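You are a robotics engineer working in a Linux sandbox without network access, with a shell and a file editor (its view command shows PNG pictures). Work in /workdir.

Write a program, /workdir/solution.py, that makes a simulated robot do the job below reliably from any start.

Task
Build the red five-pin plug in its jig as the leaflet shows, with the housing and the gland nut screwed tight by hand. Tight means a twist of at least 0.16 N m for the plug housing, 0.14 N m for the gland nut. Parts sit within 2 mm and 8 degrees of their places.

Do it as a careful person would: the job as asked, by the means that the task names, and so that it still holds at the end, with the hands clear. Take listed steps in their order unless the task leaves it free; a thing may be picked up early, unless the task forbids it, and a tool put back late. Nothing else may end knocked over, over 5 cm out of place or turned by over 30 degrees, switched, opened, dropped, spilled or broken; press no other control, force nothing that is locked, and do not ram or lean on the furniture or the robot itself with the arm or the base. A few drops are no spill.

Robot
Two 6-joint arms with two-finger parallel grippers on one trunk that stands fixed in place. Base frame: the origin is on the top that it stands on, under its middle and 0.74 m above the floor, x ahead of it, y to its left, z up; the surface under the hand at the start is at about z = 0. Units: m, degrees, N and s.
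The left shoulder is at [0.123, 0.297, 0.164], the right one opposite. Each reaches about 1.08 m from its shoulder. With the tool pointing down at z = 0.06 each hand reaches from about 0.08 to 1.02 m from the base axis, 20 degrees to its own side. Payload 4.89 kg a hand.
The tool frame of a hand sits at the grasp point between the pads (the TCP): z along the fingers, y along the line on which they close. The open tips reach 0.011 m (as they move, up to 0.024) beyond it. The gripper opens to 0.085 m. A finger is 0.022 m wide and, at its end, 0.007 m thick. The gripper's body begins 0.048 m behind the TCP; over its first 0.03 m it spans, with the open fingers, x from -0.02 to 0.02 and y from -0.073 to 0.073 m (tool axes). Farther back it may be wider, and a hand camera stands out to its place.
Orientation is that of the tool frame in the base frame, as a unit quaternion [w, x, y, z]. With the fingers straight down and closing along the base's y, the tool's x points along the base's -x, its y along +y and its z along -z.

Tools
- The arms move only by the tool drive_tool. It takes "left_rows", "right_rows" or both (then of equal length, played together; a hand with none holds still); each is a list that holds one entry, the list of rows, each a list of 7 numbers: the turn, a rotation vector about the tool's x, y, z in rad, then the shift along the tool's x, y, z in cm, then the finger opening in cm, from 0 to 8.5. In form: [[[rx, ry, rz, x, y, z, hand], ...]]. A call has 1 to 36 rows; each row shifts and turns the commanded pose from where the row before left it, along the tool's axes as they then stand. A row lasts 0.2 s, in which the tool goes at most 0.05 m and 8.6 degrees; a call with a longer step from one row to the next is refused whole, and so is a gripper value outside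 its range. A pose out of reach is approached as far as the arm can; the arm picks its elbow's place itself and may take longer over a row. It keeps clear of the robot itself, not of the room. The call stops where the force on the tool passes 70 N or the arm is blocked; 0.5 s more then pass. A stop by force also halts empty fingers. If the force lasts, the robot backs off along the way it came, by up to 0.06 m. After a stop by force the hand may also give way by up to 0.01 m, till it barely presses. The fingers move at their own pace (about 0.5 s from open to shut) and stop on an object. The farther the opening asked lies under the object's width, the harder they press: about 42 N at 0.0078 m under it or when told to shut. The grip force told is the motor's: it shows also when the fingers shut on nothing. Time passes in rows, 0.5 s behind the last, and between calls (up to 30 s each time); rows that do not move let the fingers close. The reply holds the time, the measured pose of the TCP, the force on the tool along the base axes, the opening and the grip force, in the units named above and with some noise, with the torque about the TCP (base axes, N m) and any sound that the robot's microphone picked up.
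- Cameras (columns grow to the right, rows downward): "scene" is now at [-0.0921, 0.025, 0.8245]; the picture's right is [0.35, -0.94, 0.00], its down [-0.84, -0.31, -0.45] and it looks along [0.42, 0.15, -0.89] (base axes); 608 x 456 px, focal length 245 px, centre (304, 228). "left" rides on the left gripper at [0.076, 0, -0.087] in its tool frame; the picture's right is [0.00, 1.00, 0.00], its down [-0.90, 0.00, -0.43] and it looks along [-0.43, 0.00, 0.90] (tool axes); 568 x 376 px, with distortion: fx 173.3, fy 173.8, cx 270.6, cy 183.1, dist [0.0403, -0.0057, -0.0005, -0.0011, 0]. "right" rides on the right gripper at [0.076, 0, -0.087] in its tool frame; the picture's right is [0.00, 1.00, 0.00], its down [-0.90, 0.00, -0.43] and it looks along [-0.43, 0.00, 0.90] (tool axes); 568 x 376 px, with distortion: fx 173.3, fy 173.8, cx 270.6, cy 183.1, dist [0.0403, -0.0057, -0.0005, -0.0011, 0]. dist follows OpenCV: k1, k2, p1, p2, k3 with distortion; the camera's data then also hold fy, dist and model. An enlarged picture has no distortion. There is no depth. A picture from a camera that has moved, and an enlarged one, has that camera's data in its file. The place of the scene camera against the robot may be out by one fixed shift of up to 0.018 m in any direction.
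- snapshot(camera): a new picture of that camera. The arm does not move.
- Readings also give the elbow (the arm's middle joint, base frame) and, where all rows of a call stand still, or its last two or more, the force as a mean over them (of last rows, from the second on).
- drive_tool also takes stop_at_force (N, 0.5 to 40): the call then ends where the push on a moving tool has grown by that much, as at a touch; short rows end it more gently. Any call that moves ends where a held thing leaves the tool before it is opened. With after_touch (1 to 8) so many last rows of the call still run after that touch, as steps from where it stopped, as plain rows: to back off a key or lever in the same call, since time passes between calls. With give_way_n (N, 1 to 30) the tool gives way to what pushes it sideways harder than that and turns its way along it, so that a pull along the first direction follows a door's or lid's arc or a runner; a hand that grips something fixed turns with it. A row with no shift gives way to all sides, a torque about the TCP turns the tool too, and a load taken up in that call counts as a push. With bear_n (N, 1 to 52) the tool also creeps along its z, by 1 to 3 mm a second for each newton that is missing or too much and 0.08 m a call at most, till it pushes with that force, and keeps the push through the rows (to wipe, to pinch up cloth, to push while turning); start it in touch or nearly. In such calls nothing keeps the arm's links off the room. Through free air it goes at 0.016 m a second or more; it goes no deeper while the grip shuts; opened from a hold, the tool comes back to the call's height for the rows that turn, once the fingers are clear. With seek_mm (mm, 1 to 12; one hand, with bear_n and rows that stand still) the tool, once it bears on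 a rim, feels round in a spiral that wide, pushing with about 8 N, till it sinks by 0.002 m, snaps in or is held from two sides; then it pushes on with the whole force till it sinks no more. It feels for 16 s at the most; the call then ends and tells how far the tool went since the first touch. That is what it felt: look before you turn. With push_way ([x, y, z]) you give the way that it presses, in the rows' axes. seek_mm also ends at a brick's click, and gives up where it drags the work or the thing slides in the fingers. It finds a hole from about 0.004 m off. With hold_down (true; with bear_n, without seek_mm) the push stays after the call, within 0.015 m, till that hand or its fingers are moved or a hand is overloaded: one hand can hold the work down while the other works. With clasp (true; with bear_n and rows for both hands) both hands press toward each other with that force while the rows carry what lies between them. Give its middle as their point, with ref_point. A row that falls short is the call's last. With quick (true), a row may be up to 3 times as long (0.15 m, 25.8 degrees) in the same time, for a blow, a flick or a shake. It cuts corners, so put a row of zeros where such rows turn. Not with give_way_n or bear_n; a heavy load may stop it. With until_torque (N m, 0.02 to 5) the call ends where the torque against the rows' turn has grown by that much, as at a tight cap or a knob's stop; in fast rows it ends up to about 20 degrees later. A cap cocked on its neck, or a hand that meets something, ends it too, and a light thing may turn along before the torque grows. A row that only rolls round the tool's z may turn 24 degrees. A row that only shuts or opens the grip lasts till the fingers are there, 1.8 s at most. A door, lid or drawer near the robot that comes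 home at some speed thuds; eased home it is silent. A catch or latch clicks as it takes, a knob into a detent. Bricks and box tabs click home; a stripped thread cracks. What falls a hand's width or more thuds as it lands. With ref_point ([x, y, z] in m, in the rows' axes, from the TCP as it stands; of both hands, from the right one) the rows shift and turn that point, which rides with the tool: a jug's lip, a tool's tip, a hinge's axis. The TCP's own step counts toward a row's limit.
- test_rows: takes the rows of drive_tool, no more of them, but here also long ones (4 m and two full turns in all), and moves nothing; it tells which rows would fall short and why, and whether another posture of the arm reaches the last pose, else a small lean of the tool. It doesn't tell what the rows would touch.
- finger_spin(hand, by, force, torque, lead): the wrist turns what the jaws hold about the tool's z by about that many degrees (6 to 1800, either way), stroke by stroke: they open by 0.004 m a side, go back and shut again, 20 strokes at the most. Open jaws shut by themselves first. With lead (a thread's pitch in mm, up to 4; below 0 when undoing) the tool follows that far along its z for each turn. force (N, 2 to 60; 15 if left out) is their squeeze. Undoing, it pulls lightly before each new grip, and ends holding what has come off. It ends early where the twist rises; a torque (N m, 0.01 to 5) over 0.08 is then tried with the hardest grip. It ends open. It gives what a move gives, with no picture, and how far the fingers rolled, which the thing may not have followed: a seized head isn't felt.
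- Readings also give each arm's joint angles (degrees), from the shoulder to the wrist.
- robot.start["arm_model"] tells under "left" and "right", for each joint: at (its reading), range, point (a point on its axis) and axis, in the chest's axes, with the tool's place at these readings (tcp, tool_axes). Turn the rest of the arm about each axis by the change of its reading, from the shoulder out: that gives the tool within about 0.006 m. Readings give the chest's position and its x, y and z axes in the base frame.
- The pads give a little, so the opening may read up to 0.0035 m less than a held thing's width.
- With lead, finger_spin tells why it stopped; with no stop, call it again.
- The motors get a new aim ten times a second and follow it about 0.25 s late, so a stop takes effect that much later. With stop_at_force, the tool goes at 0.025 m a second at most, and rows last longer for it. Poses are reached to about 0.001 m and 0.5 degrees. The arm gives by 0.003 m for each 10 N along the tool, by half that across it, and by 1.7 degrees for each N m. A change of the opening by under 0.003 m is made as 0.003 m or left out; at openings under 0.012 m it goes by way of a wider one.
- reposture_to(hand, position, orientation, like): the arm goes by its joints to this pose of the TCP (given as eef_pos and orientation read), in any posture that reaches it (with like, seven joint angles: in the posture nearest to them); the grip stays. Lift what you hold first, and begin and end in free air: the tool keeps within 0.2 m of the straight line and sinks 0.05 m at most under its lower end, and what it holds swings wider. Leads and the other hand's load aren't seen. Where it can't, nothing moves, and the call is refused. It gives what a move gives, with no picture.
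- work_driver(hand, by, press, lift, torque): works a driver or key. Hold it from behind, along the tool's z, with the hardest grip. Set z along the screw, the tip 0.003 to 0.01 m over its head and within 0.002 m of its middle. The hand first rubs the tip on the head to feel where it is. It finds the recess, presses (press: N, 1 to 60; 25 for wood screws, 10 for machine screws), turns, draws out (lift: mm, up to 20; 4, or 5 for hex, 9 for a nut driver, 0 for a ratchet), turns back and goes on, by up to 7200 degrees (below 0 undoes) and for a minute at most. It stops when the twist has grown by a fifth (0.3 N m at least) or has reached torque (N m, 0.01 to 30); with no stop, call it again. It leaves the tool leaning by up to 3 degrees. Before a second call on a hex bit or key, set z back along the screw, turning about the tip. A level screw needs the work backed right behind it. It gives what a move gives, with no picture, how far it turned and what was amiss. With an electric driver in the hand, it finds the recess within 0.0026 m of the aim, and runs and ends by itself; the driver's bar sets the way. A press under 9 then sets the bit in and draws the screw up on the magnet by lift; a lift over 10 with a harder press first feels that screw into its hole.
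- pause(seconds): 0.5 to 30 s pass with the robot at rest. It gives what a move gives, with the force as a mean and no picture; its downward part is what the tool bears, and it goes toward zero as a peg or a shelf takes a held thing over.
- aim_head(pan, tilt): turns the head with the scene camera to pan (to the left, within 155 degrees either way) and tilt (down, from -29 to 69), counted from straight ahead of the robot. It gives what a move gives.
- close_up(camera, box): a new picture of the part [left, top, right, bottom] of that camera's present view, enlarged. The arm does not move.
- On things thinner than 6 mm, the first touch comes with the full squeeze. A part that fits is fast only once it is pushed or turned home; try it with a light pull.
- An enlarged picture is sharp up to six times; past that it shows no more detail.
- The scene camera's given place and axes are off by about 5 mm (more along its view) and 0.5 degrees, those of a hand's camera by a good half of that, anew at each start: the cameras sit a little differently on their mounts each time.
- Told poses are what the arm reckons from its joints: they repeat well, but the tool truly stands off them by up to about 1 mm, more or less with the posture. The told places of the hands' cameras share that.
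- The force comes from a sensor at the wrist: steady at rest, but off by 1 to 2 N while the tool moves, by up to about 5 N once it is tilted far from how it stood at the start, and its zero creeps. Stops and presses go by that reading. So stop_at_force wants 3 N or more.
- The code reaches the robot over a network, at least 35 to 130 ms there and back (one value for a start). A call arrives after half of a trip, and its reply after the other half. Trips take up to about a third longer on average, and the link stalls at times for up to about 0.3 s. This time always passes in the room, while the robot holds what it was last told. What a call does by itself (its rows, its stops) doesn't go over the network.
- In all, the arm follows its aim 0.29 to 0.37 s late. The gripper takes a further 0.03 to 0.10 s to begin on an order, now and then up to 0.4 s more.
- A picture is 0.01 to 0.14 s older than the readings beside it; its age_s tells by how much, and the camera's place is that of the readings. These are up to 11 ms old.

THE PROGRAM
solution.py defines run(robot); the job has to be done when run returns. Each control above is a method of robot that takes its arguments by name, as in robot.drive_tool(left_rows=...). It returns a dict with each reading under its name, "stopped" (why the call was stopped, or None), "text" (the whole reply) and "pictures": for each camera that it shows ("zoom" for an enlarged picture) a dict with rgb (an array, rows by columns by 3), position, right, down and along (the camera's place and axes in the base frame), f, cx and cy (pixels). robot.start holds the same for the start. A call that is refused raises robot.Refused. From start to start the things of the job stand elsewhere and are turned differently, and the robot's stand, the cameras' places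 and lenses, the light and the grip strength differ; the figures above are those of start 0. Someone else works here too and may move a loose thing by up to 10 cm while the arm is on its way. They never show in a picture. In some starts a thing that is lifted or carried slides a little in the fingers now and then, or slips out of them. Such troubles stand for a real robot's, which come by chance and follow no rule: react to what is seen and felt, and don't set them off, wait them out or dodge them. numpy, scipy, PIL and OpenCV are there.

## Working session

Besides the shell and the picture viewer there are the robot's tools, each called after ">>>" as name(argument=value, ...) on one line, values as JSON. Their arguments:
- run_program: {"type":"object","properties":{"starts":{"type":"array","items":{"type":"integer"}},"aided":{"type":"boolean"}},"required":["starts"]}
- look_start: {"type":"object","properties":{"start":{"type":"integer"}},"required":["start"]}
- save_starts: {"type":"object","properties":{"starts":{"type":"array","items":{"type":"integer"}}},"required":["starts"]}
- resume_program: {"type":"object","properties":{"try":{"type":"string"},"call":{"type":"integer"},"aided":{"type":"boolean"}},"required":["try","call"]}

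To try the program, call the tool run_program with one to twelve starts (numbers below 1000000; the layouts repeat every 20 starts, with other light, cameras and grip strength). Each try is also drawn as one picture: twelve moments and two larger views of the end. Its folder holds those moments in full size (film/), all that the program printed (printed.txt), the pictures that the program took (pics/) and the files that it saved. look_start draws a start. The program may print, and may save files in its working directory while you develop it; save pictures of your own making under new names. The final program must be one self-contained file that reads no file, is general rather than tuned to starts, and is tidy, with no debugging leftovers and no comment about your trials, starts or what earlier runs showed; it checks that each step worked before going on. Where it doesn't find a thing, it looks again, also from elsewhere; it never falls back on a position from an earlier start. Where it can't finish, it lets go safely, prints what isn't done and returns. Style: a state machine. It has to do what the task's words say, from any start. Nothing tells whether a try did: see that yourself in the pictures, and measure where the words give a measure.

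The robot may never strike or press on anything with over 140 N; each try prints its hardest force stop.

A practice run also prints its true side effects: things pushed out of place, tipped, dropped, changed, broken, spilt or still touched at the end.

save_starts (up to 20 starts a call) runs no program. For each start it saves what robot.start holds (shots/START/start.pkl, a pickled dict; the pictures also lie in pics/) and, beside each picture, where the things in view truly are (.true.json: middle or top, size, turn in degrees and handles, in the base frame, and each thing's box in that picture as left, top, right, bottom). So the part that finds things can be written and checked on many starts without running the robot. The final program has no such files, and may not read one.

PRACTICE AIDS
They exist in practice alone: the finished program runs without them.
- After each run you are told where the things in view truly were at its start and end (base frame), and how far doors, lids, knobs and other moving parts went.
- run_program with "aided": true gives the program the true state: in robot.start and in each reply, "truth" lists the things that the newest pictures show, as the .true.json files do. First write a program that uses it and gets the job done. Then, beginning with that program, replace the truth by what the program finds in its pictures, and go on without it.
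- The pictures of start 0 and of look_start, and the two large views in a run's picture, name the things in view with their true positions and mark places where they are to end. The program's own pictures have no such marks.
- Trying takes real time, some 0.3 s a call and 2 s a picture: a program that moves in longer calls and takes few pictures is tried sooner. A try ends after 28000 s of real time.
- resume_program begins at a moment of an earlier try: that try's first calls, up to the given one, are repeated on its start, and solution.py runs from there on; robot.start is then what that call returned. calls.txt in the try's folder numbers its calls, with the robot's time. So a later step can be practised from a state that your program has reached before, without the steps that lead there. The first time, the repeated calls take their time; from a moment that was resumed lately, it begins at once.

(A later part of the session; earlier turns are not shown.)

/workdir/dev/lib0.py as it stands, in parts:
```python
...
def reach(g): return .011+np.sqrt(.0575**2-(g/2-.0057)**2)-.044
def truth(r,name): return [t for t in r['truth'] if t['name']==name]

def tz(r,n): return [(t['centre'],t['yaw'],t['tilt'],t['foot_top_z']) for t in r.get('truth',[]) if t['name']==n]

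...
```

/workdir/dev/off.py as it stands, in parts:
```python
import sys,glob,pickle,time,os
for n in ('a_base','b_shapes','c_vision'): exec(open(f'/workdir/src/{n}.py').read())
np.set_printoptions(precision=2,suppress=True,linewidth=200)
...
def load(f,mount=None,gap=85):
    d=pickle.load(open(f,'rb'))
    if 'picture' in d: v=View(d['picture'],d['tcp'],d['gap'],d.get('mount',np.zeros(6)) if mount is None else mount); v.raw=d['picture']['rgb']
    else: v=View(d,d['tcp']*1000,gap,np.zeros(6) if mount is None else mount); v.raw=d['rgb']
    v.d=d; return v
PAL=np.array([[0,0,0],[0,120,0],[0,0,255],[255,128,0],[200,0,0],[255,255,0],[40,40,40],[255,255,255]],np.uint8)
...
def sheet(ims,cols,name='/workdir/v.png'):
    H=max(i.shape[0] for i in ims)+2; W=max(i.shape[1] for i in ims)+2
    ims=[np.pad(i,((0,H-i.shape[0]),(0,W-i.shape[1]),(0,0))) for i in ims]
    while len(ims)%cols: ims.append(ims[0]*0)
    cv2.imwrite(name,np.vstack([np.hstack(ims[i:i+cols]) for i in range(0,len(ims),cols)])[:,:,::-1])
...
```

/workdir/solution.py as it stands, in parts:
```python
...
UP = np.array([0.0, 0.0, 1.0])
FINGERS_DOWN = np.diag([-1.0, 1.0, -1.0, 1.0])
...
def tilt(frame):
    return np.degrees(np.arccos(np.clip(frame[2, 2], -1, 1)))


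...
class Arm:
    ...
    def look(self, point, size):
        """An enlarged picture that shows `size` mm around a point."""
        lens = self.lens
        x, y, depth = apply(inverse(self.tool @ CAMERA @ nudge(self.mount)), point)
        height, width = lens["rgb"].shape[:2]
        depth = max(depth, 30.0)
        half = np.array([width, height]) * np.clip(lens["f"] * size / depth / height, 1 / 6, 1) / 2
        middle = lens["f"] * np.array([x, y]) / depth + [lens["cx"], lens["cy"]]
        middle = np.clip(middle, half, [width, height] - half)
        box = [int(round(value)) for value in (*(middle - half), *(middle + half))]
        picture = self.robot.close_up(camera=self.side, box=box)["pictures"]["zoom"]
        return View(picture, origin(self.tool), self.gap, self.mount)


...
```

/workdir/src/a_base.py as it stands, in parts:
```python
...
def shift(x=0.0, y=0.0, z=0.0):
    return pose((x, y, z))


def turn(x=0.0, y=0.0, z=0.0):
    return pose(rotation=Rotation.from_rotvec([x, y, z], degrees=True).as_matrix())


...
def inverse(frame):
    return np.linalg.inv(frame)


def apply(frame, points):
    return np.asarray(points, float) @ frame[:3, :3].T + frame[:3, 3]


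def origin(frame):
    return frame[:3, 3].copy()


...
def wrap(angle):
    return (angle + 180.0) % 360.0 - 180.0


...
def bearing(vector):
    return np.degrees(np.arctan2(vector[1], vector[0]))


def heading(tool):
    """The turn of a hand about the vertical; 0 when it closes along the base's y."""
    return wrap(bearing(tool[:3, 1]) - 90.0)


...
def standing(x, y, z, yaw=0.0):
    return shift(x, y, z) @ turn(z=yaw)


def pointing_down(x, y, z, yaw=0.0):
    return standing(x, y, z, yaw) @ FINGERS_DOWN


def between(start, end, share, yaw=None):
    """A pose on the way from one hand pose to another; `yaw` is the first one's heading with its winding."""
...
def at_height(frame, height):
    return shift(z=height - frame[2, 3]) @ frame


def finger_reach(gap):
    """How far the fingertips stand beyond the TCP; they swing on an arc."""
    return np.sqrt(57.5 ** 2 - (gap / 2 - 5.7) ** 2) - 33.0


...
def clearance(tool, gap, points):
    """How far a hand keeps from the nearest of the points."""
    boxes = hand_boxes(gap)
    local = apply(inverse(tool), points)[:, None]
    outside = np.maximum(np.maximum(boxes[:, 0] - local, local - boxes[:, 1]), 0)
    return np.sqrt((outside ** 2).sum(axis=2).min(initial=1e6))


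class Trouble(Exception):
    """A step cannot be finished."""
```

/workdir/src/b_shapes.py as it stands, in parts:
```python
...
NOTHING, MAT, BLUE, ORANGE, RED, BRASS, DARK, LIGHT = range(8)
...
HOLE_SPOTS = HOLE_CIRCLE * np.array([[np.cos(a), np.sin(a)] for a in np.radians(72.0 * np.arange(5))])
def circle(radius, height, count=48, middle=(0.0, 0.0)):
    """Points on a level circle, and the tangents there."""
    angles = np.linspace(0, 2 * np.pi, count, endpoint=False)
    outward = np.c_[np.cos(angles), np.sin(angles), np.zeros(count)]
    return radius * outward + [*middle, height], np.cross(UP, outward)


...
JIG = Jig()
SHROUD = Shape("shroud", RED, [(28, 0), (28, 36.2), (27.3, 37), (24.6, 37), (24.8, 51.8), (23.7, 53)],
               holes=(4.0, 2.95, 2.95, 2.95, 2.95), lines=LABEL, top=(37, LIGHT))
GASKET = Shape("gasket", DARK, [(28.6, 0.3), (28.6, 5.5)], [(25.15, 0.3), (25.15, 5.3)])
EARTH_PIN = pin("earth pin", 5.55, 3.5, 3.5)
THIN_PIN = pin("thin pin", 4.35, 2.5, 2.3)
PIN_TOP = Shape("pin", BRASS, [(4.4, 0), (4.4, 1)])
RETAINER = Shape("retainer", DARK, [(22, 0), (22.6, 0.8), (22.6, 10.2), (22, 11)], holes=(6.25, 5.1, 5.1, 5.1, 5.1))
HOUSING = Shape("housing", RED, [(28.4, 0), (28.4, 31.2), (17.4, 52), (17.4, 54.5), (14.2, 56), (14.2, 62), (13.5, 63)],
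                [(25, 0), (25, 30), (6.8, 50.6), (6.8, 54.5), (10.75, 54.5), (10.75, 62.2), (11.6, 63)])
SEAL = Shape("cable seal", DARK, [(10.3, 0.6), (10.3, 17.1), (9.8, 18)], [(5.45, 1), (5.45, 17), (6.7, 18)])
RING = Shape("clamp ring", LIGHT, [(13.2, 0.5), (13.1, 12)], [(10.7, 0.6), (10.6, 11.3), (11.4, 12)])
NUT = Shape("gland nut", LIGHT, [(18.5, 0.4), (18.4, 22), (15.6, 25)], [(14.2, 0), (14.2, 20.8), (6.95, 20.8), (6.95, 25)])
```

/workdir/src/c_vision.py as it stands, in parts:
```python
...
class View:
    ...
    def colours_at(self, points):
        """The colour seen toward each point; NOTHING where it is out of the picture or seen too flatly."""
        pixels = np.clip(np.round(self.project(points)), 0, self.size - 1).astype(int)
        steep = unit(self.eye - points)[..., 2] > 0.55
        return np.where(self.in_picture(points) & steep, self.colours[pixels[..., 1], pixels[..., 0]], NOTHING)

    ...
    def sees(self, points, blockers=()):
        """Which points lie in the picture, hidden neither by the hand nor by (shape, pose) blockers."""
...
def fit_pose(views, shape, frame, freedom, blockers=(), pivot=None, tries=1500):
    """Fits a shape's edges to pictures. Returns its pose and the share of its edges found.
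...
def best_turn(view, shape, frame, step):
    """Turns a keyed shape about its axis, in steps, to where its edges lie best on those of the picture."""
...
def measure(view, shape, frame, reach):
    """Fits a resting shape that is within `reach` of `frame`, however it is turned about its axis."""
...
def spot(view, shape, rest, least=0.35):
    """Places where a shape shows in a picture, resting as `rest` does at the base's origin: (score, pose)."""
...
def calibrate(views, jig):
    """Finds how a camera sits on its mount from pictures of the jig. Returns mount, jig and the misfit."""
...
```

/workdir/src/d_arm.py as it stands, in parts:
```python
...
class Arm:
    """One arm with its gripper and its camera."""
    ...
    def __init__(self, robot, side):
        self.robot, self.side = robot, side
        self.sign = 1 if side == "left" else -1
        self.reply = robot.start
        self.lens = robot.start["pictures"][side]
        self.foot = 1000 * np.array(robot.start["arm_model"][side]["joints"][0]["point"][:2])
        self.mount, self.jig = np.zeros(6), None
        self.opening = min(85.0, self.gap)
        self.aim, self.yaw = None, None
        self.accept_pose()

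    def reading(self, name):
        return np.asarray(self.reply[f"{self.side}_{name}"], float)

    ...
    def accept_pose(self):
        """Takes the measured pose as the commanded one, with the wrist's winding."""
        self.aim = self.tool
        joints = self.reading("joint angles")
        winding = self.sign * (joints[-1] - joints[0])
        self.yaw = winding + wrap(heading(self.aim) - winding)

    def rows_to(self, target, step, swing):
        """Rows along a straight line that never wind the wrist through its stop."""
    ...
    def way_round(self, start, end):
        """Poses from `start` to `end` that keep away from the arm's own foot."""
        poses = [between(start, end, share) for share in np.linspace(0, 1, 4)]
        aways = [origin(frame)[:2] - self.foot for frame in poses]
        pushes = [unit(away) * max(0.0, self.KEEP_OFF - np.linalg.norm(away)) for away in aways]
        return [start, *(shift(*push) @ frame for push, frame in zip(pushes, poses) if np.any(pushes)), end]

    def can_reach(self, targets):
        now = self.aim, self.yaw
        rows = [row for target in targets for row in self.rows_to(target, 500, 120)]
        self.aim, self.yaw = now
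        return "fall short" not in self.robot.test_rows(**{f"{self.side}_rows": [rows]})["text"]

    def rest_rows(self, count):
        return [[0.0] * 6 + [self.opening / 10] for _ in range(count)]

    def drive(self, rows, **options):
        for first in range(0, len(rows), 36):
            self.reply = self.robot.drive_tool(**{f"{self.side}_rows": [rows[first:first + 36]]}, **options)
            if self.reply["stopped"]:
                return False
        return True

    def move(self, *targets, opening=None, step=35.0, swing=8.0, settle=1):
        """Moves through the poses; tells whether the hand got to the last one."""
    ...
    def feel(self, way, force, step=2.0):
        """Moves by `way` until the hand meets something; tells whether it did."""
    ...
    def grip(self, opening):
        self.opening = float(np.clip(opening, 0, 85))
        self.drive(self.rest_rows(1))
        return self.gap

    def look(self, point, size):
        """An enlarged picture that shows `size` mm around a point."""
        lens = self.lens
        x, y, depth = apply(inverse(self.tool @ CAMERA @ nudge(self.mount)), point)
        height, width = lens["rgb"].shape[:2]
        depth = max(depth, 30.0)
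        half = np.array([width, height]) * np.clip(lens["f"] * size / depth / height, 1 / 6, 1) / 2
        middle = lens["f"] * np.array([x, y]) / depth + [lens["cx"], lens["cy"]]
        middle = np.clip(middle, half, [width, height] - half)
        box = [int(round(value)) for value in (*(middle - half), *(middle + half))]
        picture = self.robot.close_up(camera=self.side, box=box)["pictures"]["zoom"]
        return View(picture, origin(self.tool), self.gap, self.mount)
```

```bash
cd /workdir; python3 - <<'E'
def sub(f,a,b):
    s=open(f).read(); assert s.count(a)==1,(f,a,s.count(a)); open(f,'w').write(s.replace(a,b))
sub('src/d_arm.py','''["joints"][0]["point"][:2])''','''["point"][0][:2])''')
E
cat > src/e_bench.py <<'E'
# ---------------------------------------------------------------- the bench

Sighting = namedtuple("Sighting", "score shape frame")


def apart(one, other):
    return np.linalg.norm(origin(one)[:2] - origin(other)[:2])


class Bench:
    """What the pictures have shown of the work top: trays, the leaflet and the loose parts."""

    CELL, RIM, TRAY_FLOOR = 2.5, 14.0, 4.0
    STATION = 470.0

    def __init__(self):
        x, y = np.mgrid[-50:800:self.CELL, -700:800:self.CELL]
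        self.cells = np.dstack([x, y, np.zeros_like(x)])
        self.floor = np.zeros(x.shape, np.uint8)
        self.depth = np.zeros(x.shape)
        self.rims = self.leaflet = np.zeros((0, 3))
        self.loose = []

    def record(self, view):
        """Maps the mat, the trays with their rims, and the leaflet that stands behind them."""
        low, high = (view.colours_at(self.cells + height * UP) for height in (0, self.RIM))
        self.floor[np.isin(low, (LIGHT, RED, DARK)) & (self.floor == NOTHING)] = LIGHT
        self.floor[np.isin(low, (BLUE, ORANGE)) & (low == high)] = BLUE
        self.floor[(low == MAT) | (high == MAT)] = MAT
        mat, tray = (cv2.morphologyEx(np.uint8(self.floor == kind), cv2.MORPH_OPEN, np.ones((3, 3))) for kind in (MAT, BLUE))
        self.rims = self.cells[tray & cv2.dilate(mat, np.ones((5, 5))) > 0] + self.RIM * UP
        paper = cv2.morphologyEx(np.uint8(self.floor == LIGHT), cv2.MORPH_CLOSE, np.ones((3, 3)))
        paper[self.cells[..., 0] < 300] = 0
        paper = cv2.morphologyEx(paper, cv2.MORPH_OPEN, np.ones((7, 61)), borderValue=0)
        self.depth = self.CELL * np.cumsum(np.maximum.accumulate(paper, axis=0), axis=0)
        depth = cv2.dilate(self.depth, np.ones((9, 13)))[::2, ::4]
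        self.leaflet = (self.cells[::2, ::4] + 2.75 * depth[..., None] * UP)[(depth > 0) & (depth < 105)]

    def under(self, layer, points):
        index = np.round((points - self.cells[0, 0])[..., :2] / self.CELL).astype(int)
        index = np.clip(index, 0, np.array(layer.shape) - 1)
        return layer[index[..., 0], index[..., 1]]

    def floor_height(self, shape, frame):
        around = self.under(self.floor, origin(frame) + circle(shape.radius + 4, 0)[0])
        return self.TRAY_FLOOR if (around == BLUE).sum() >= (around == MAT).sum() else 0.0

    def candidates(self, view, shape):
        """Where a shape's colours show in a picture."""
        if shape.colour == BRASS:
            tops = spot(view, PIN_TOP, shift(z=self.TRAY_FLOOR + shape.height - 1))
            return [(score, at_height(frame, self.TRAY_FLOOR)) for score, frame in tops[:8]]
        return [(score, at_height(frame, self.floor_height(shape, frame))) for score, frame in spot(view, shape, shift(z=2))[:4]]

    def survey(self, view, shapes, jig):
        """Brings the list of loose parts up to date from a picture; returns what it showed."""
        self.record(view)
        found = []
        for shape in shapes:
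            for score, frame in self.candidates(view, shape):
                if apart(frame, jig) > 45 and abs(frame[1, 3] - jig[1, 3]) < self.STATION \
                        and self.under(self.depth, origin(frame)) < 5:
                    frame, support = measure(view, shape, frame, 3.0)
                    found.append(Sighting(score + 2 * support, shape, frame))
        unseen = [old for old in self.loose
                  if old.shape not in shapes or not view.sees(apply(old.frame, old.shape.shell)).all()]
        self.loose = []
        for new in sorted(unseen + found, key=lambda sighting: -sighting.score):
            if new.score > 1.0 and all(apart(new.frame, old.frame) > max(new.shape.radius, old.shape.radius)
                                       for old in self.loose):
                self.loose.append(new)
        return [new for new in self.loose if any(new is other for other in found)]

    def forget(self, sighting):
        self.loose = [other for other in self.loose if other is not sighting]

    def obstacles(self):
        return np.vstack([self.rims, self.leaflet, *(apply(frame, shape.shell) for _, shape, frame in self.loose)])


E
cat > src/f_job.py <<'E'
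# ---------------------------------------------------------------- the steps


@dataclass
class Step:
    """One step of the leaflet. Heights count from the jig's floor to the part's foot."""

    shape: Shape
    base: Shape             # what it is put on
    seat: float             # its height when fitted
    caught: float           # below this height it may be let go
    tips: float             # how far above its foot the fingertips hold it
    width: float            # between the pads
    squeeze: float = 0.0    # the opening asked for
    aside: float = 0.0      # from its axis to the middle of the grip
    hole: int = None        # of the shroud
    lead: float = 0.0       # of its thread
    twist: float = 0.0      # N m, to which it is tightened

    def grasp(self, spin, pitch, side=1):
        """The hand's pose in the part's frame; a leaning hand holds it near the pads' lower corner."""
        along = np.clip(pitch / 4, -7, 7)
        height = self.tips + (11 - abs(along)) * abs(np.sin(np.radians(pitch)))
        return (turn(z=spin) @ shift(0, side * self.aside, height) @ turn(y=pitch)
                @ shift(-along, 0, finger_reach(self.width)) @ FINGERS_DOWN)


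STEPS = [
    Step(SHROUD, JIG, seat=0, caught=2, tips=28, width=56),
    Step(GASKET, SHROUD, seat=37, caught=52.2, tips=2.6, width=5.5, aside=25.3),
    Step(EARTH_PIN, SHROUD, seat=4, caught=25, tips=59, width=11, hole=0),
    *(Step(THIN_PIN, SHROUD, seat=4, caught=25, tips=59, width=8.6, hole=hole) for hole in (2, 3, 1, 4)),
    Step(RETAINER, SHROUD, seat=53, caught=56, tips=3.5, width=45),
    Step(HOUSING, SHROUD, seat=43, caught=52, tips=18, width=56.8, lead=3, twist=0.3),
    Step(SEAL, HOUSING, seat=97, caught=100, tips=10.5, width=20.5, squeeze=17),
    Step(RING, HOUSING, seat=106, caught=109, tips=4.5, width=26.6),
    Step(NUT, HOUSING, seat=98, caught=107, tips=8, width=36.7, lead=2, twist=0.26),
]

# ---------------------------------------------------------------- the job


class Job:
    """The state machine: each state is a method that returns the next one."""

    HIGH = 380.0
    CARRY = 85.0
    HEADINGS = range(-105, 106, 15)

    def __init__(self, robot):
        self.robot = robot
        self.left, self.right = self.arms = [Arm(robot, side) for side in ("left", "right")]
        self.arm = None
        self.bench = Bench()
        self.jig = None
        self.todo = list(STEPS)
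        self.fitted = []
        self.target = self.grasp = self.held = None
        self.tries = {}

    def run(self):
        state = self.raise_hands
        try:
            while state:
                state = state()
        except (Trouble, self.robot.Refused) as trouble:
            self.give_up(trouble)

    # -------- helpers

    @property
    def step(self):
        return self.todo[0]

    def count(self, what, most):
        """Counts a try within the present step, and gives up after too many."""
        self.tries[what] = self.tries.get(what, 0) + 1
        if self.tries[what] > most:
            raise Trouble(f"too many tries to {what}")
        return self.tries[what]

    def assembly(self, arm):
        """The jig and the fitted parts as (shape, pose), where this arm sees them."""
        jig = self.jig if arm.jig is None else arm.jig
        return [(JIG, jig)] + [(shape, jig @ frame) for shape, frame in self.fitted]

    def assembly_top(self, arm):
        return max(frame[2, 3] + shape.height for shape, frame in self.assembly(arm))

    def seat(self, arm):
        """Where the present part belongs."""
        step = self.step
        base = [frame for shape, frame in self.assembly(arm) if shape is step.base][0]
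        place = HOLE_SPOTS[step.hole] if step.hole is not None else (0, 0)
        return at_height(base @ shift(*place), arm.jig[2, 3] + step.seat)

    def obstacles(self, arm):
        return np.vstack([self.bench.obstacles(), *(apply(frame, shape.shell) for shape, frame in self.assembly(arm))])

    def arms_for(self, point):
        return self.arms if point[1] > self.jig[1, 3] + 90 else self.arms[::-1]

    def use(self, arm):
        """Makes this the working arm, and takes the other one out of its way."""
        if self.arm not in (arm, None):
            self.park(self.arm)
        self.arm = arm

    def park(self, arm):
        self.travel(arm, pointing_down(340, self.jig[1, 3] + arm.sign * 380, 330))

    def way(self, arm, start, end, held=None):
        """Up, across and down from one pose to another, clear of all that stands on the bench."""
        floor = max(self.CARRY, self.assembly_top(arm) + 12)
        lowest = np.array([[-11, 0, 25], [11, 0, 25]])
        if held is not None:
            lowest = np.vstack([lowest, apply(held, self.step.shape.shell)])
        height = max(max(frame[2, 3], floor + frame[2, 3] - apply(frame, lowest)[:, 2].min()) for frame in (start, end))
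        for height in (height, max(height, self.HIGH)):
            first, last = at_height(start, height), at_height(end, height)
            if all(clearance(between(first, last, share), arm.gap, self.bench.leaflet) > 0 for share in np.arange(0.1, 1, 0.1)):
                break
        return [*arm.way_round(first, last), end]

    def travel(self, arm, target, opening=None):
        if apart(arm.aim, target) < 15 and abs(arm.yaw - heading(target)) < 10:
            return arm.move(target, opening=opening)
        return arm.move(*self.way(arm, arm.aim, target, self.held), opening=opening)

    def view_of(self, arm, point, size, height, ahead=50.0, spin=0.0):
        """Takes a picture of a point from the first viewpoint that is free and in reach."""
        self.use(arm)
        obstacles = self.obstacles(arm)
        for pitch, yaw in product((0, 15, 30), (0, -40, 40, -80, 80)):
            tool = standing(*point, spin + yaw) @ turn(y=pitch) @ shift(ahead, 0, height) @ FINGERS_DOWN
            if abs(spin + yaw) < 115 and clearance(tool, 85, obstacles) > 10 \
                    and arm.can_reach(self.way(arm, arm.aim, tool)) and self.travel(arm, tool, opening=85):
                return arm.look(point, size)
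        return None

    def missing_shapes(self):
        return list(dict.fromkeys(step.shape for step in self.todo))

    def best_sighting(self):
        return next((sighting for sighting in self.bench.loose if sighting.shape is self.step.shape), None)

    # -------- getting ready

    def raise_hands(self):
        for arm in self.arms:
            arm.move(pointing_down(*origin(arm.aim)[:2], self.HIGH), opening=85)
        for arm in self.arms[::-1] if self.left.aim[1, 3] < 200 else self.arms:
            if not arm.move(pointing_down(340, arm.sign * 380, self.HIGH)):
                raise Trouble("an arm is blocked")
        return self.find_jig

    def find_jig(self):
        for arm, x, y in ((self.right, 260, 50), (self.right, 260, -150), (self.left, 260, 250), (self.left, 340, 50)):
            arm.move(pointing_down(x + 40, y, self.HIGH))
            view = arm.look([x, y, 0], 400)
            self.bench.record(view)
            for _, frame in spot(view, JIG, shift(z=JIG.FLOOR), 0.25)[:4]:
                frame, support = measure(view, JIG, frame, 6.0)
                if support > 0.4:
                    self.jig, self.arm = frame, arm
                    self.park(self.left if arm is self.right else self.right)
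                    return self.calibrate_cameras
            arm.move(pointing_down(340, arm.sign * 380, self.HIGH))
        raise Trouble("the jig is not to be seen")

    def calibrate_cameras(self):
        """Finds for each camera how it sits on its mount, and where its arm has the jig."""
        self.count("calibrate the cameras", 4)
        arm = next(arm for arm in (self.arm, *self.arms) if arm.jig is None)
        self.use(arm)
        middle, views = origin(self.jig), []
        self.travel(arm, pointing_down(*middle[:2], 130), opening=85)
        for yaw, ahead, pitch in ((0, 0, 0), (70, 0, 0), (70, 55, 0), (-70, 55, 0), (-70, 0, 0), (0, 0, 30)):
            tool = standing(*middle[:2], 95, yaw) @ shift(ahead) @ turn(y=pitch) @ FINGERS_DOWN
            if arm.can_reach([tool]) and arm.move(tool, settle=2):
                views.append(arm.look(middle + 6 * UP, 125))
        if len(views) >= 4:
            mount, jig, misfit = calibrate(views, self.jig)
            if misfit < 0.25:
                arm.mount, arm.jig = mount, best_turn(views[0], JIG, jig, JIG.SECTOR)
                self.jig = arm.jig
                self.take_stock(self.tiles(arm))
        return self.calibrate_cameras if any(arm.jig is None for arm in self.arms) else self.search

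    def tiles(self, arm):
        """The middles of the pictures that cover an arm's side of the station."""
        x, y, _ = origin(self.jig)
        return [np.array([x + ahead, y + (260 if arm is self.left else -170), 0]) for ahead in (110, -90)]

    def take_stock(self, points, spin=0.0):
        for point in points:
            view = self.view_of(self.arms_for(point)[0], point, 300, 310, spin=spin)
            if view:
                self.bench.survey(view, self.missing_shapes(), self.jig)

    # -------- fetching a part

    def search(self):
        """Looks for the present part, where it was last and then all over the station."""
        if self.best_sighting():
            return self.approach
        attempt = self.count("find it", 6)
        points = [point for arm in self.arms for point in self.tiles(arm)]
        if self.target:
            last = origin(at_height(self.target.frame, 0))
            points = [last] + sorted(points, key=lambda point: np.linalg.norm(point - last))
        for point in points:
            self.take_stock([point], spin=(0, 60, -60)[(attempt - 1) % 3])
            if self.best_sighting():
                return self.approach
        return self.search

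    def placings(self, arm, held):
        """Hand poses that put the held part on its seat, the easiest first."""
        seat = self.seat(arm)
        tool = seat @ inverse(held)
        spins = [0] if self.step.shape.keyed else [yaw - heading(tool) for yaw in self.HEADINGS]
        tools = [seat @ turn(z=spin) @ inverse(held) for spin in spins]
        tools = [tool for tool in tools if abs(heading(tool)) < 115]
        rooms = [min(clearance(tool, self.step.width + 14, self.bench.leaflet), 20) for tool in tools]
        return [tools[i] for i in np.argsort([abs(heading(tool)) - 10 * room for tool, room in zip(tools, rooms)]) if rooms[i] > 0]

    def hover(self, tool, frame):
        """A pose above a grasp from which the part is seen well."""
        return at_height(tool, max(tool[2, 3] + 30, frame[2, 3] + self.step.shape.height + 50, self.CARRY + 15))

    def plan(self, sighting):
        """The arm and the grasp with the most room and the least leaning that are in reach."""
        step, frame = self.step, sighting.frame
        obstacles = self.obstacles(self.arm)
        obstacles = obstacles[np.linalg.norm(obstacles - origin(frame), axis=1) < 90 + 2 * obstacles[:, 2]]
        options = []
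        for yaw, pitch, side in product(self.HEADINGS, (0, 15, 30, 45), (1, -1) if step.aside else (1,)):
            grasp = step.grasp(yaw - bearing(frame[:3, 0]), pitch, side)
            room = clearance(frame @ grasp, step.width + 14, obstacles)
            last = heading(self.seat(self.arm) @ grasp) if step.shape.keyed else 0
            if room > 0.5 and abs(last) < 110:
                cost = 15 * max(0, 5 - room) + pitch + (abs(yaw) + abs(last)) / 8 + max(abs(yaw), abs(last)) / 20
                options += [(cost + 70 * rank, arm, grasp) for rank, arm in enumerate(self.arms_for(origin(frame)))]
        for _, arm, grasp in sorted(options, key=lambda option: option[0]):
            tool, held = frame @ grasp, inverse(grasp)
            if np.linalg.norm((tool @ [0, 0, -240, 1])[:2] - arm.foot) < 200:
                continue
            hover = self.hover(tool, frame)
            for place in self.placings(arm, held)[:1]:
                self.use(arm)
                if arm.can_reach([*self.way(arm, arm.aim, hover), tool, *self.way(arm, tool, place, held)]):
                    return arm, grasp
        raise Trouble("no way to take hold of it")

    def approach(self):
        """Goes above the part and looks at it, until it is found where the plan had it."""
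        self.count("get at it", 14)
        self.target = target = self.best_sighting()
        arm, self.grasp = self.plan(target)
        shape = target.shape
        if not self.travel(arm, self.hover(target.frame @ self.grasp, target.frame), opening=85):
            return self.approach
        view = arm.look(apply(target.frame, UP * shape.height / 2), max(2 * shape.radius, shape.height) + 40)
        self.bench.forget(target)
        rivals = [other for other in self.missing_shapes() if other.colour == shape.colour]
        seen = [new for new in self.bench.survey(view, rivals, self.jig) if new.shape is shape]
        if not seen:
            return self.search
        found = min(seen, key=lambda new: apart(new.frame, target.frame))
        spin = wrap(bearing(found.frame[:3, 0]) - bearing(target.frame[:3, 0]))
        if apart(found.frame, target.frame) > 5 or abs(spin) > 10:
            return self.approach
        self.target = found
        return self.pick

    def holds(self):
        return self.arm.gap > (self.step.width + self.step.squeeze) / 2

    def pick(self):
        self.count("pick it up", 8)
        arm, step, hover = self.arm, self.step, self.arm.aim
        tool = self.target.frame @ self.grasp
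        above = at_height(tool, hover[2, 3])
        arm.move(above, opening=step.width + 14, settle=2)
        if not arm.feel(origin(tool) - origin(arm.aim), 6, step=4) and abs(arm.grip(step.squeeze) - step.width) < 2.2:
            self.bench.forget(self.target)
            self.held = inverse(self.grasp)
            return self.carry
        arm.grip(step.width + 14)
        arm.move(above)
        return self.approach

    # -------- fitting it

    def carry(self):
        """Brings the part above its seat."""
        self.count("carry it", 12)
        arm = self.arm
        lift = max(self.assembly_top(arm) + 20, self.CARRY) - self.seat(arm)[2, 3]
        ways = ([*self.way(arm, arm.aim, shift(z=lift) @ tool, self.held), tool] for tool in self.placings(arm, self.held))
        way = next((way for way in ways if arm.can_reach(way)), None)
        if way is None:
            raise Trouble("its seat is out of reach")
        arrived = arm.move(*way[:-1], settle=2)
        if not self.holds():
            return self.lost
        return self.line_up if arrived else self.carry

    def line_up(self):
        """Measures, in one picture, how the part sits in the fingers and where its base is."""
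        arm, step = self.arm, self.step
        shape, others = step.shape, self.assembly(arm)
        base = [frame for other, frame in others if other is step.base][0]
        middle = apply(arm.tool @ self.held, UP * shape.height / 2)
        view = arm.look((2 * middle + origin(base) + step.base.height * UP) / 3, 110)
        frame, pads = view.tool @ self.held, view.tool @ shift(z=finger_reach(step.width) - 4)
        spin = 4 * shape.keyed
        firm, firm_support = fit_pose([view], shape, frame, [3, 1.5, 0, 0, 0, spin], pivot=pads)
        slid, slid_support = fit_pose([view], shape, frame, [6, 1.5, 8, 3, 12, spin], pivot=pads, tries=4000)
        frame = slid if slid_support > firm_support + 0.04 else firm
        self.held = inverse(view.tool) @ frame
        blockers = [(shape, frame)] + [pair for pair in others if pair[0] is not step.base]
        seen, support = fit_pose([view], step.base, base, [2, 2, 0, 0, 0, 0], blockers)
        self.offset = origin(seen) - origin(base) if support > 0.35 else np.zeros(3)
        return self.insert

    def insert(self):
        """Lowers the part until it touches, and tells by its height whether it went in."""
        attempt = self.count("fit it", 8)
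        arm, step, hover = self.arm, self.step, self.arm.aim
        tool = min(self.placings(arm, self.held), key=lambda tool: abs(heading(tool) - arm.yaw))
        if attempt > 2:
            tool = turn(z=137 * attempt)[:3, 0] * 0.9 * [1, 1, 0] * np.eye(4)[3][:, None].T.sum() + 0 if False else tool
            tool = shift(*apply(turn(z=137 * attempt), [0.9, 0, 0])) @ tool
        tool = shift(*self.offset) @ tool
        entry = self.assembly_top(arm) + 5 - self.seat(arm)[2, 3]
        arm.move(shift(z=entry + 10) @ tool, shift(z=entry) @ tool, step=10)
        depth = entry + 3
        if step.hole is not None:
            depth = min(depth, apply(arm.aim, UP * finger_reach(step.width))[2] - self.assembly_top(arm) - 2.5)
        touched = arm.feel(-depth * UP, 4)
        if not self.holds():
            return self.lost
        if touched:
            arm.move(shift(z=1) @ arm.aim)
        if (arm.tool @ self.held)[2, 3] - arm.jig[2, 3] < step.caught + touched:
            return self.release
        arm.move(at_height(arm.aim, hover[2, 3]), settle=2)
        return self.line_up if self.holds() else self.lost

    def release(self):
        arm, step = self.arm, self.step
        arm.grip(step.width + (9 if step.aside else 13))
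        self.held = None
        arm.move(at_height(arm.aim, max(arm.aim[2, 3] + 25, self.seat(arm)[2, 3] + step.shape.height + 45)))
        return self.screw if step.lead else self.inspect

    def screw(self):
        """Turns the part home by hand, and feels whether it is tight."""
        self.count("tighten it", 4)
        arm, step = self.arm, self.step
        x, y, z = origin(self.seat(arm)) + self.offset
        tool = pointing_down(x, y, z + 6 + step.tips + finger_reach(step.width))
        arm.move(at_height(tool, arm.aim[2, 3]), opening=step.width + 13)
        if arm.feel(origin(tool) - origin(arm.aim), 6, step=4):
            raise Trouble("the fingers do not get round it")
        for _ in range(6):
            if arm.spin(step.lead, step.twist):
                break
        arm.move(pointing_down(x, y, arm.aim[2, 3]), opening=step.width + 13)
        arm.grip(0)
        twist = arm.twist(step.twist)
        arm.grip(step.width + 13)
        arm.move(at_height(arm.aim, z + step.shape.height + 45))
        print(f"{step.shape.name}: holds a twist of {twist:.2f} N m")
        return self.inspect if twist > 0.8 * step.twist else self.screw

    def inspect(self):
        """Looks whether the part sits where it belongs."""
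        arm, step = self.arm, self.step
        shape, seat = step.shape, self.seat(arm)
        middle = apply(seat, UP * shape.height * 0.7)
        arm.move(pointing_down(*middle[:2], max(seat[2, 3] + shape.height, self.assembly_top(arm)) + 45), opening=85, settle=2)
        view = arm.look(middle, 95)
        frame, support = fit_pose([view], shape, seat, [1.5, 1.5, 0, 0, 0, 4 * shape.keyed], self.assembly(arm))
        self.fitted.append((shape, inverse(arm.jig) @ frame))
        print(f"{shape.name}: fitted")
        self.todo.pop(0)
        self.target, self.tries = None, {}
        return self.search if self.todo else self.finish

    def lost(self):
        print(f"{self.step.shape.name}: slipped out of the fingers")
        self.target = Sighting(0, self.step.shape, self.arm.tool @ self.held)
        self.held = None
        self.arm.accept_pose()
        return self.search

    # -------- ending

    def finish(self):
        self.park(self.arm)
        print("The plug is built.")

    def give_up(self, trouble):
        print(f"Stopped: {trouble}. Not done: {', '.join(step.shape.name for step in self.todo)}.")


def run(robot):
    Job(robot).run()
E
python3 - <<'E'
def sub(f,a,b):
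    s=open(f).read(); assert s.count(a)==1,(f,a,s.count(a)); open(f,'w').write(s.replace(a,b))
sub('/workdir/src/f_job.py','''            tool = turn(z=137 * attempt)[:3, 0] * 0.9 * [1, 1, 0] * np.eye(4)[3][:, None].T.sum() + 0 if False else tool
''','')
sub('/workdir/src/d_arm.py','''    def look(''','''    def spin(self, lead, torque):
        """Screws the part between the fingers on by up to a turn; tells whether that was stopped."""
        self.reply = self.robot.finger_spin(hand=self.side, by=360, force=15, torque=torque, lead=lead)
        self.accept_pose()
        return bool(self.reply["stopped"])

    def twist(self, torque):
        """Turns the held part on until it resists with `torque`; returns the twist that it holds."""
        self.drive(self.rest_rows(2))
        before = self.reading("torque")[2]
        self.drive(self.rows_to(self.aim @ turn(z=20), 10, 0.6), until_torque=torque)
        twist = self.reading("torque")[2] - before
        self.accept_pose()
        return twist

    def look(''')
E
grep -n "finger_spin\|torque" dev/e*.py | head -20; cat runs/011_start2/printed.txt | cut -c1-400 | head -30; cat runs/012_start2/printed.txt | cut -c1-300 | head
```

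```text
dev/e10.py:7:    print('zero',robot.pause(seconds=1)['left_torque'])
dev/e10.py:11:        print(d,'yaw %.1f'%np.degrees(np.arctan2(-R[1,0],-R[0,0])),r['left_torque'],r['left_finger_gap'],extra(r),end=' ')
dev/e11.py:22:        r=robot.finger_spin(hand=h,by=360,force=15,torque=.22,lead=2); b.last=r
dev/e11.py:23:        print(r['time_s'],b.pose(h)[0],r['left_orientation'],r['left_finger_gap'],r['left_torque'],r['left_wrist_force'],r['stopped'],extra(r)); see('gland nut')
dev/e2.py:8:    def pr(t,r): print(t,r['time_s'],r['left_eef_pos'],r['left_orientation'],r['left_wrist_force'],r['left_torque'],r['left_joint angles'])
dev/e9.py:8:        r=robot.finger_spin(hand=h,by=270,force=15,torque=.22,lead=3); b.last=r
dev/e9.py:9:        print(r['time_s'],b.pose(h)[0],r['left_orientation'],r['left_finger_gap'],r['left_torque'],r['left_wrist_force'],r['stopped'],extra(r),[k for k in r if not k.startswith(('left','right'))]); see('plug housing')
grip left 0.068 0.0689 0.0 [-0.2, 0.7, 0.0] None
plug housing [([0.3, 0.0, 0.093], -63.0, 0, [0.061, 0.124])]
185.7 [0.2997 0.0002 0.1016] [-0.001, 0.705, 0.709, -0.002] 0.0708 [0.0, -0.08, 0.01] [-0.4, 0.1, -0.3] None ['fingers rolled: 270.0', 'strokes: 3'] ['stopped', 'text', 'time_s', 'chest position', 'chest axes', 'head pan, tilt', 'fingers rolled', 'strokes', 'truth', 'pictures']
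plug housing [([0.3, 0.0, 0.091], 28.0, 0, [0.059, 0.122])]
204.2 [ 0.3002 -0.0005  0.0997] [-0.002, 1.0, 0.002, 0.002] 0.0704 [-0.1, 0.05, 0.01] [0.4, 0.8, -0.3] None ['fingers rolled: 270.0', 'strokes: 3'] ['stopped', 'text', 'time_s', 'chest position', 'chest axes', 'head pan, tilt', 'fingers rolled', 'strokes', 'truth', 'pictures']
plug housing [([0.3, 0.0, 0.088], 118.0, 0, [0.057, 0.12])]
229.1 [ 0.3    -0.0005  0.0988] [-0.003, 0.893, 0.45, 0.0] 0.0708 [-0.09, -0.1, -0.02] [-0.7, 0.7, -0.4] the twist at the wrist rose to the torque asked for ['fingers rolled: 149.0', 'strokes: 3', 'stopped: the twist at the wrist rose to the torque asked for'] ['stopped', 'text', 'time_s', 'chest position', 'chest axes', 'head pan, tilt', 'fingers rolled', 'strokes', 'truth', 'pictures']
plug housing [([0.3, 0.0, 0.087], -61.0, 0, [0.055, 0.118])]
gasket [([0.3, 0.001, 0.052], -65.0, 0, [0.049, 0.055])]
[44.3, 8.1, 0.0, 120.4, 128.1, 90.1, -82.2]
zero [-0.09, -0.06, -0.01]
grip left 0 0.0563 28.1 [-0.2, 1.0, -0.3] None
1.5 yaw -1.5 [-0.11, -0.06, 0.02] 0.0563 [] [([0.3, 0.0, 0.087], -63.0, 0, [0.055, 0.119])]
1.5 yaw -2.9 [-0.19, -0.04, 0.04] 0.0563 [] 
1.5 yaw -3.7 [-0.13, -0.04, 0.45] 0.0563 [] 
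1.5 yaw -5.3 [-0.16, 0.03, 0.35] 0.0563 [] [([0.3, 0.0, 0.087], -66.0, 0, [0.055, 0.118])]
1.5 yaw -7.0 [-0.11, 0.08, 0.34] 0.0561 [] 
1.5 yaw -8.1 [-0.09, 0.04, 0.5] 0.0561 [] 
1.5 yaw -9.6 [-0.12, 0.04, 0.64] 0.0561 [] [([0.3, 0.0, 0.087], -66.0, 0, [0.055, 0.118])]
```

```bash
cd /workdir; cat > dev/hook.py <<'E'


# ======== development hook ========
import pickle, time, traceback, sys, os
np.set_printoptions(precision=1, suppress=True, linewidth=200)
LOG = open('log.txt', 'w', buffering=1); T0 = time.time(); G = dict(n=0, pic=0, truth={}, quiet=0)
def log(*a): print(*a, file=LOG)
def desc(f): return '%s yaw %.1f tilt %.1f' % (origin(f), bearing(f[:3, 0]), tilt(f))
class Spy:
    def __init__(s, r): s.r = r; s.start = r.start; s.Refused = r.Refused
    def __getattr__(s, name):
        def call(**k):
            try: r = getattr(s.r, name)(**k)
            except s.r.Refused as e: log('   REFUSED', name, e); raise
            G['n'] += 1; G['reply'] = r
            if name == 'test_rows':
                if 'fall short' in r['text']: log('   #%d test' % G['n'], r['text'][-170:].replace('\n', ' '))
                return r
            if name == 'close_up': G['picture'] = r['pictures']['zoom']
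            else:
                h = k.get('hand') or ('left' if 'left_rows' in k else 'right')
                extra = [l for l in r['text'].split('\n') if not l.startswith(('left', 'right', 'time', 'chest', 'head', 'stopped', 'truth'))]
                log('   #%d %.0fs %s %s' % (G['n'], r['time_s'], name[:5], h[0]), np.array(r[h + '_eef_pos']) * 1000, 'gap %.1f' % (r[h + '_finger_gap'] * 1000),
                    'F', r[h + '_wrist_force'], 'Tz', r[h + '_torque'][2], r['stopped'] or '', str(extra)[:200] if extra else '')
            if name == 'close_up': G['now'] = r.get('truth') or []
            return r
        return call
_look = Arm.look
def look(self, point, size):
    v = _look(self, point, size); G['pic'] += 1; v.id = G['pic']
    pickle.dump(dict(picture=G['picture'], tcp=origin(self.tool), gap=self.gap, mount=self.mount, truth=G['now'], jig=self.jig, held=G['job'].held), open('p%03d.pkl' % v.id, 'wb'))
    log('   picture p%03d' % v.id, 'at', np.array(point))
    for t in G['now']:
        key = (t['name'], tuple(t['centre']), t.get('tilt'))
        if key not in G['truth']:
            G['truth'][key] = 1; log('      TRUE', t['name'], np.array(t['centre']) * 1000, 'yaw', t.get('yaw'), 'tilt', t.get('tilt'), t.get('foot_top_z'))
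    return v
Arm.look = look
def quiet(f):
    def g(*a, **k):
        G['quiet'] += 1
        try: return f(*a, **k)
        finally: G['quiet'] -= 1
    return g
_fit = fit_pose
def fit_pose(views, shape, frame, freedom, *a, **k):
    f, s = _fit(views, shape, frame, freedom, *a, **k)
    if not G['quiet']: log('      fit', shape.name, list(freedom), 'moved', origin(f) - origin(frame), '->', desc(f), 'support %.2f' % s)
    return f, s
measure = quiet(measure)
_cal = quiet(calibrate)
def calibrate(views, jig):
    r = _cal(views, jig); log('      mount', r[0].round(2).tolist(), desc(r[1]), 'misfit %.2f' % r[2]); return r
_survey = quiet(Bench.survey)
def survey(self, *a, **k):
    r = _survey(self, *a, **k)
    for x in r: log('      seen', x.shape.name, '%.2f' % x.score, desc(x.frame))
    return r
Bench.survey = survey
_plan = Job.plan
def plan(self, *a, **k):
    r = _plan(self, *a, **k); t = a[0].frame @ r[1]; log('      plan', r[0].side, 'heading %.0f lean %.0f' % (heading(t), 180 - tilt(t))); return r
Job.plan = plan
def state(name):
    f = getattr(Job, name)
    def g(self, *a):
        log('%s [%s] real %.0f cpu %.0f' % (name.upper(), self.todo[0].shape.name if self.todo else '', time.time() - T0, time.process_time())); return f(self, *a)
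    setattr(Job, name, g)
for n in 'raise_hands find_jig calibrate_cameras search approach pick carry line_up insert release screw inspect press lost finish give_up set_down'.split():
    if hasattr(Job, n): state(n)
_print = print
def print(*a, **k):
    if 'file' not in k:
        log('>>', *a)
        if str(a[0]).endswith('fitted'): return
    _print(*a, **k)
def run(robot):
    G['job'] = job = Job(Spy(robot))
    try: job.run()
    except Exception: log(traceback.format_exc()); _print(traceback.format_exc()[-400:])
    _print('real %.0f s, pictures %d' % (time.time() - T0, G['pic']))
E
cat > mk.sh <<'E'
#!/bin/sh
cd /workdir; cat src/[a-f]_*.py > final.py; if [ "$1" = final ]; then cp final.py solution.py; else cat final.py dev/hook.py $1 > solution.py; fi; python3 -m py_compile solution.py && wc -l final.py
E
chmod +x mk.sh; ./mk.sh
sed -i "s/for n in ('a_base','b_shapes','c_vision')/for n in ('a_base','b_shapes','c_vision','d_arm','e_bench','f_job')/" dev/off.py
cat > dev/t9.py <<'E'
exec(open('/workdir/dev/off.py').read())
ims=[]
for d in sys.argv[1:]:
    d='/workdir/runs/'+d
    T=list(pickle.load(open(d+'/truth.pkl','rb')).values())
    b=Bench(); V=[load(f) for f in sorted(glob.glob(d+'/v*.pkl'))[:4]]
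    J=[]
    for v in V:
        for s,fr in spot(v,JIG,shift(z=12),.25)[:3]:
            t0=time.time(); fr,su=measure(v,JIG,fr,6); J.append((su,s,fr)); print('jig %.2f %.2f'%(s,su),origin(fr),bearing(fr[:3,0]).round(1),'%.1fs'%(time.time()-t0))
    jig=max(J,key=lambda j:j[0])[2]
    for v in V:
        t0=time.time(); b.survey(v,list(dict.fromkeys(s.shape for s in STEPS)),jig); print('survey %.1fs'%(time.time()-t0))
    for s,sh,fr in b.loose:
        e=[(np.linalg.norm(np.array(t['centre'][:2])*1000-origin(fr)[:2]).round(1),t['name'],t['yaw']-90) for t in T]
        print(sh.name,'%.2f'%s,origin(fr),bearing(fr[:3,0]).round(),min(e))
    im=PAL[b.floor].copy()
    for P,c in ((b.rims,(255,0,0)),(b.leaflet,(255,0,255))):
        i=np.round((P[:,:2]-b.cells[0,0,:2])/b.CELL).astype(int); im[i[:,0],i[:,1]]=c
    ims.append(im[::-1,::-1])
sheet(ims,2)
E
python3 dev/t9.py 014_start13 014_start3
```

```text
1179 final.pyTraceback (most recent call last):
  File "/workdir/dev/t9.py", line 1, in <module>
    exec(open('/workdir/dev/off.py').read())
    ~~~~^^^^^^^^^^^^^^^^^^^^^^^^^^^^^^^^^^^^
  File "<string>", line 2, in <module>
  File "<string>", line 124, in <module>
  File "<string>", line 101, in __init__
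  File "<string>", line 38, in __init__
  File "<string>", line 48, in __init__
TypeError: can't multiply sequence by non-int of type 'numpy.bool'
```

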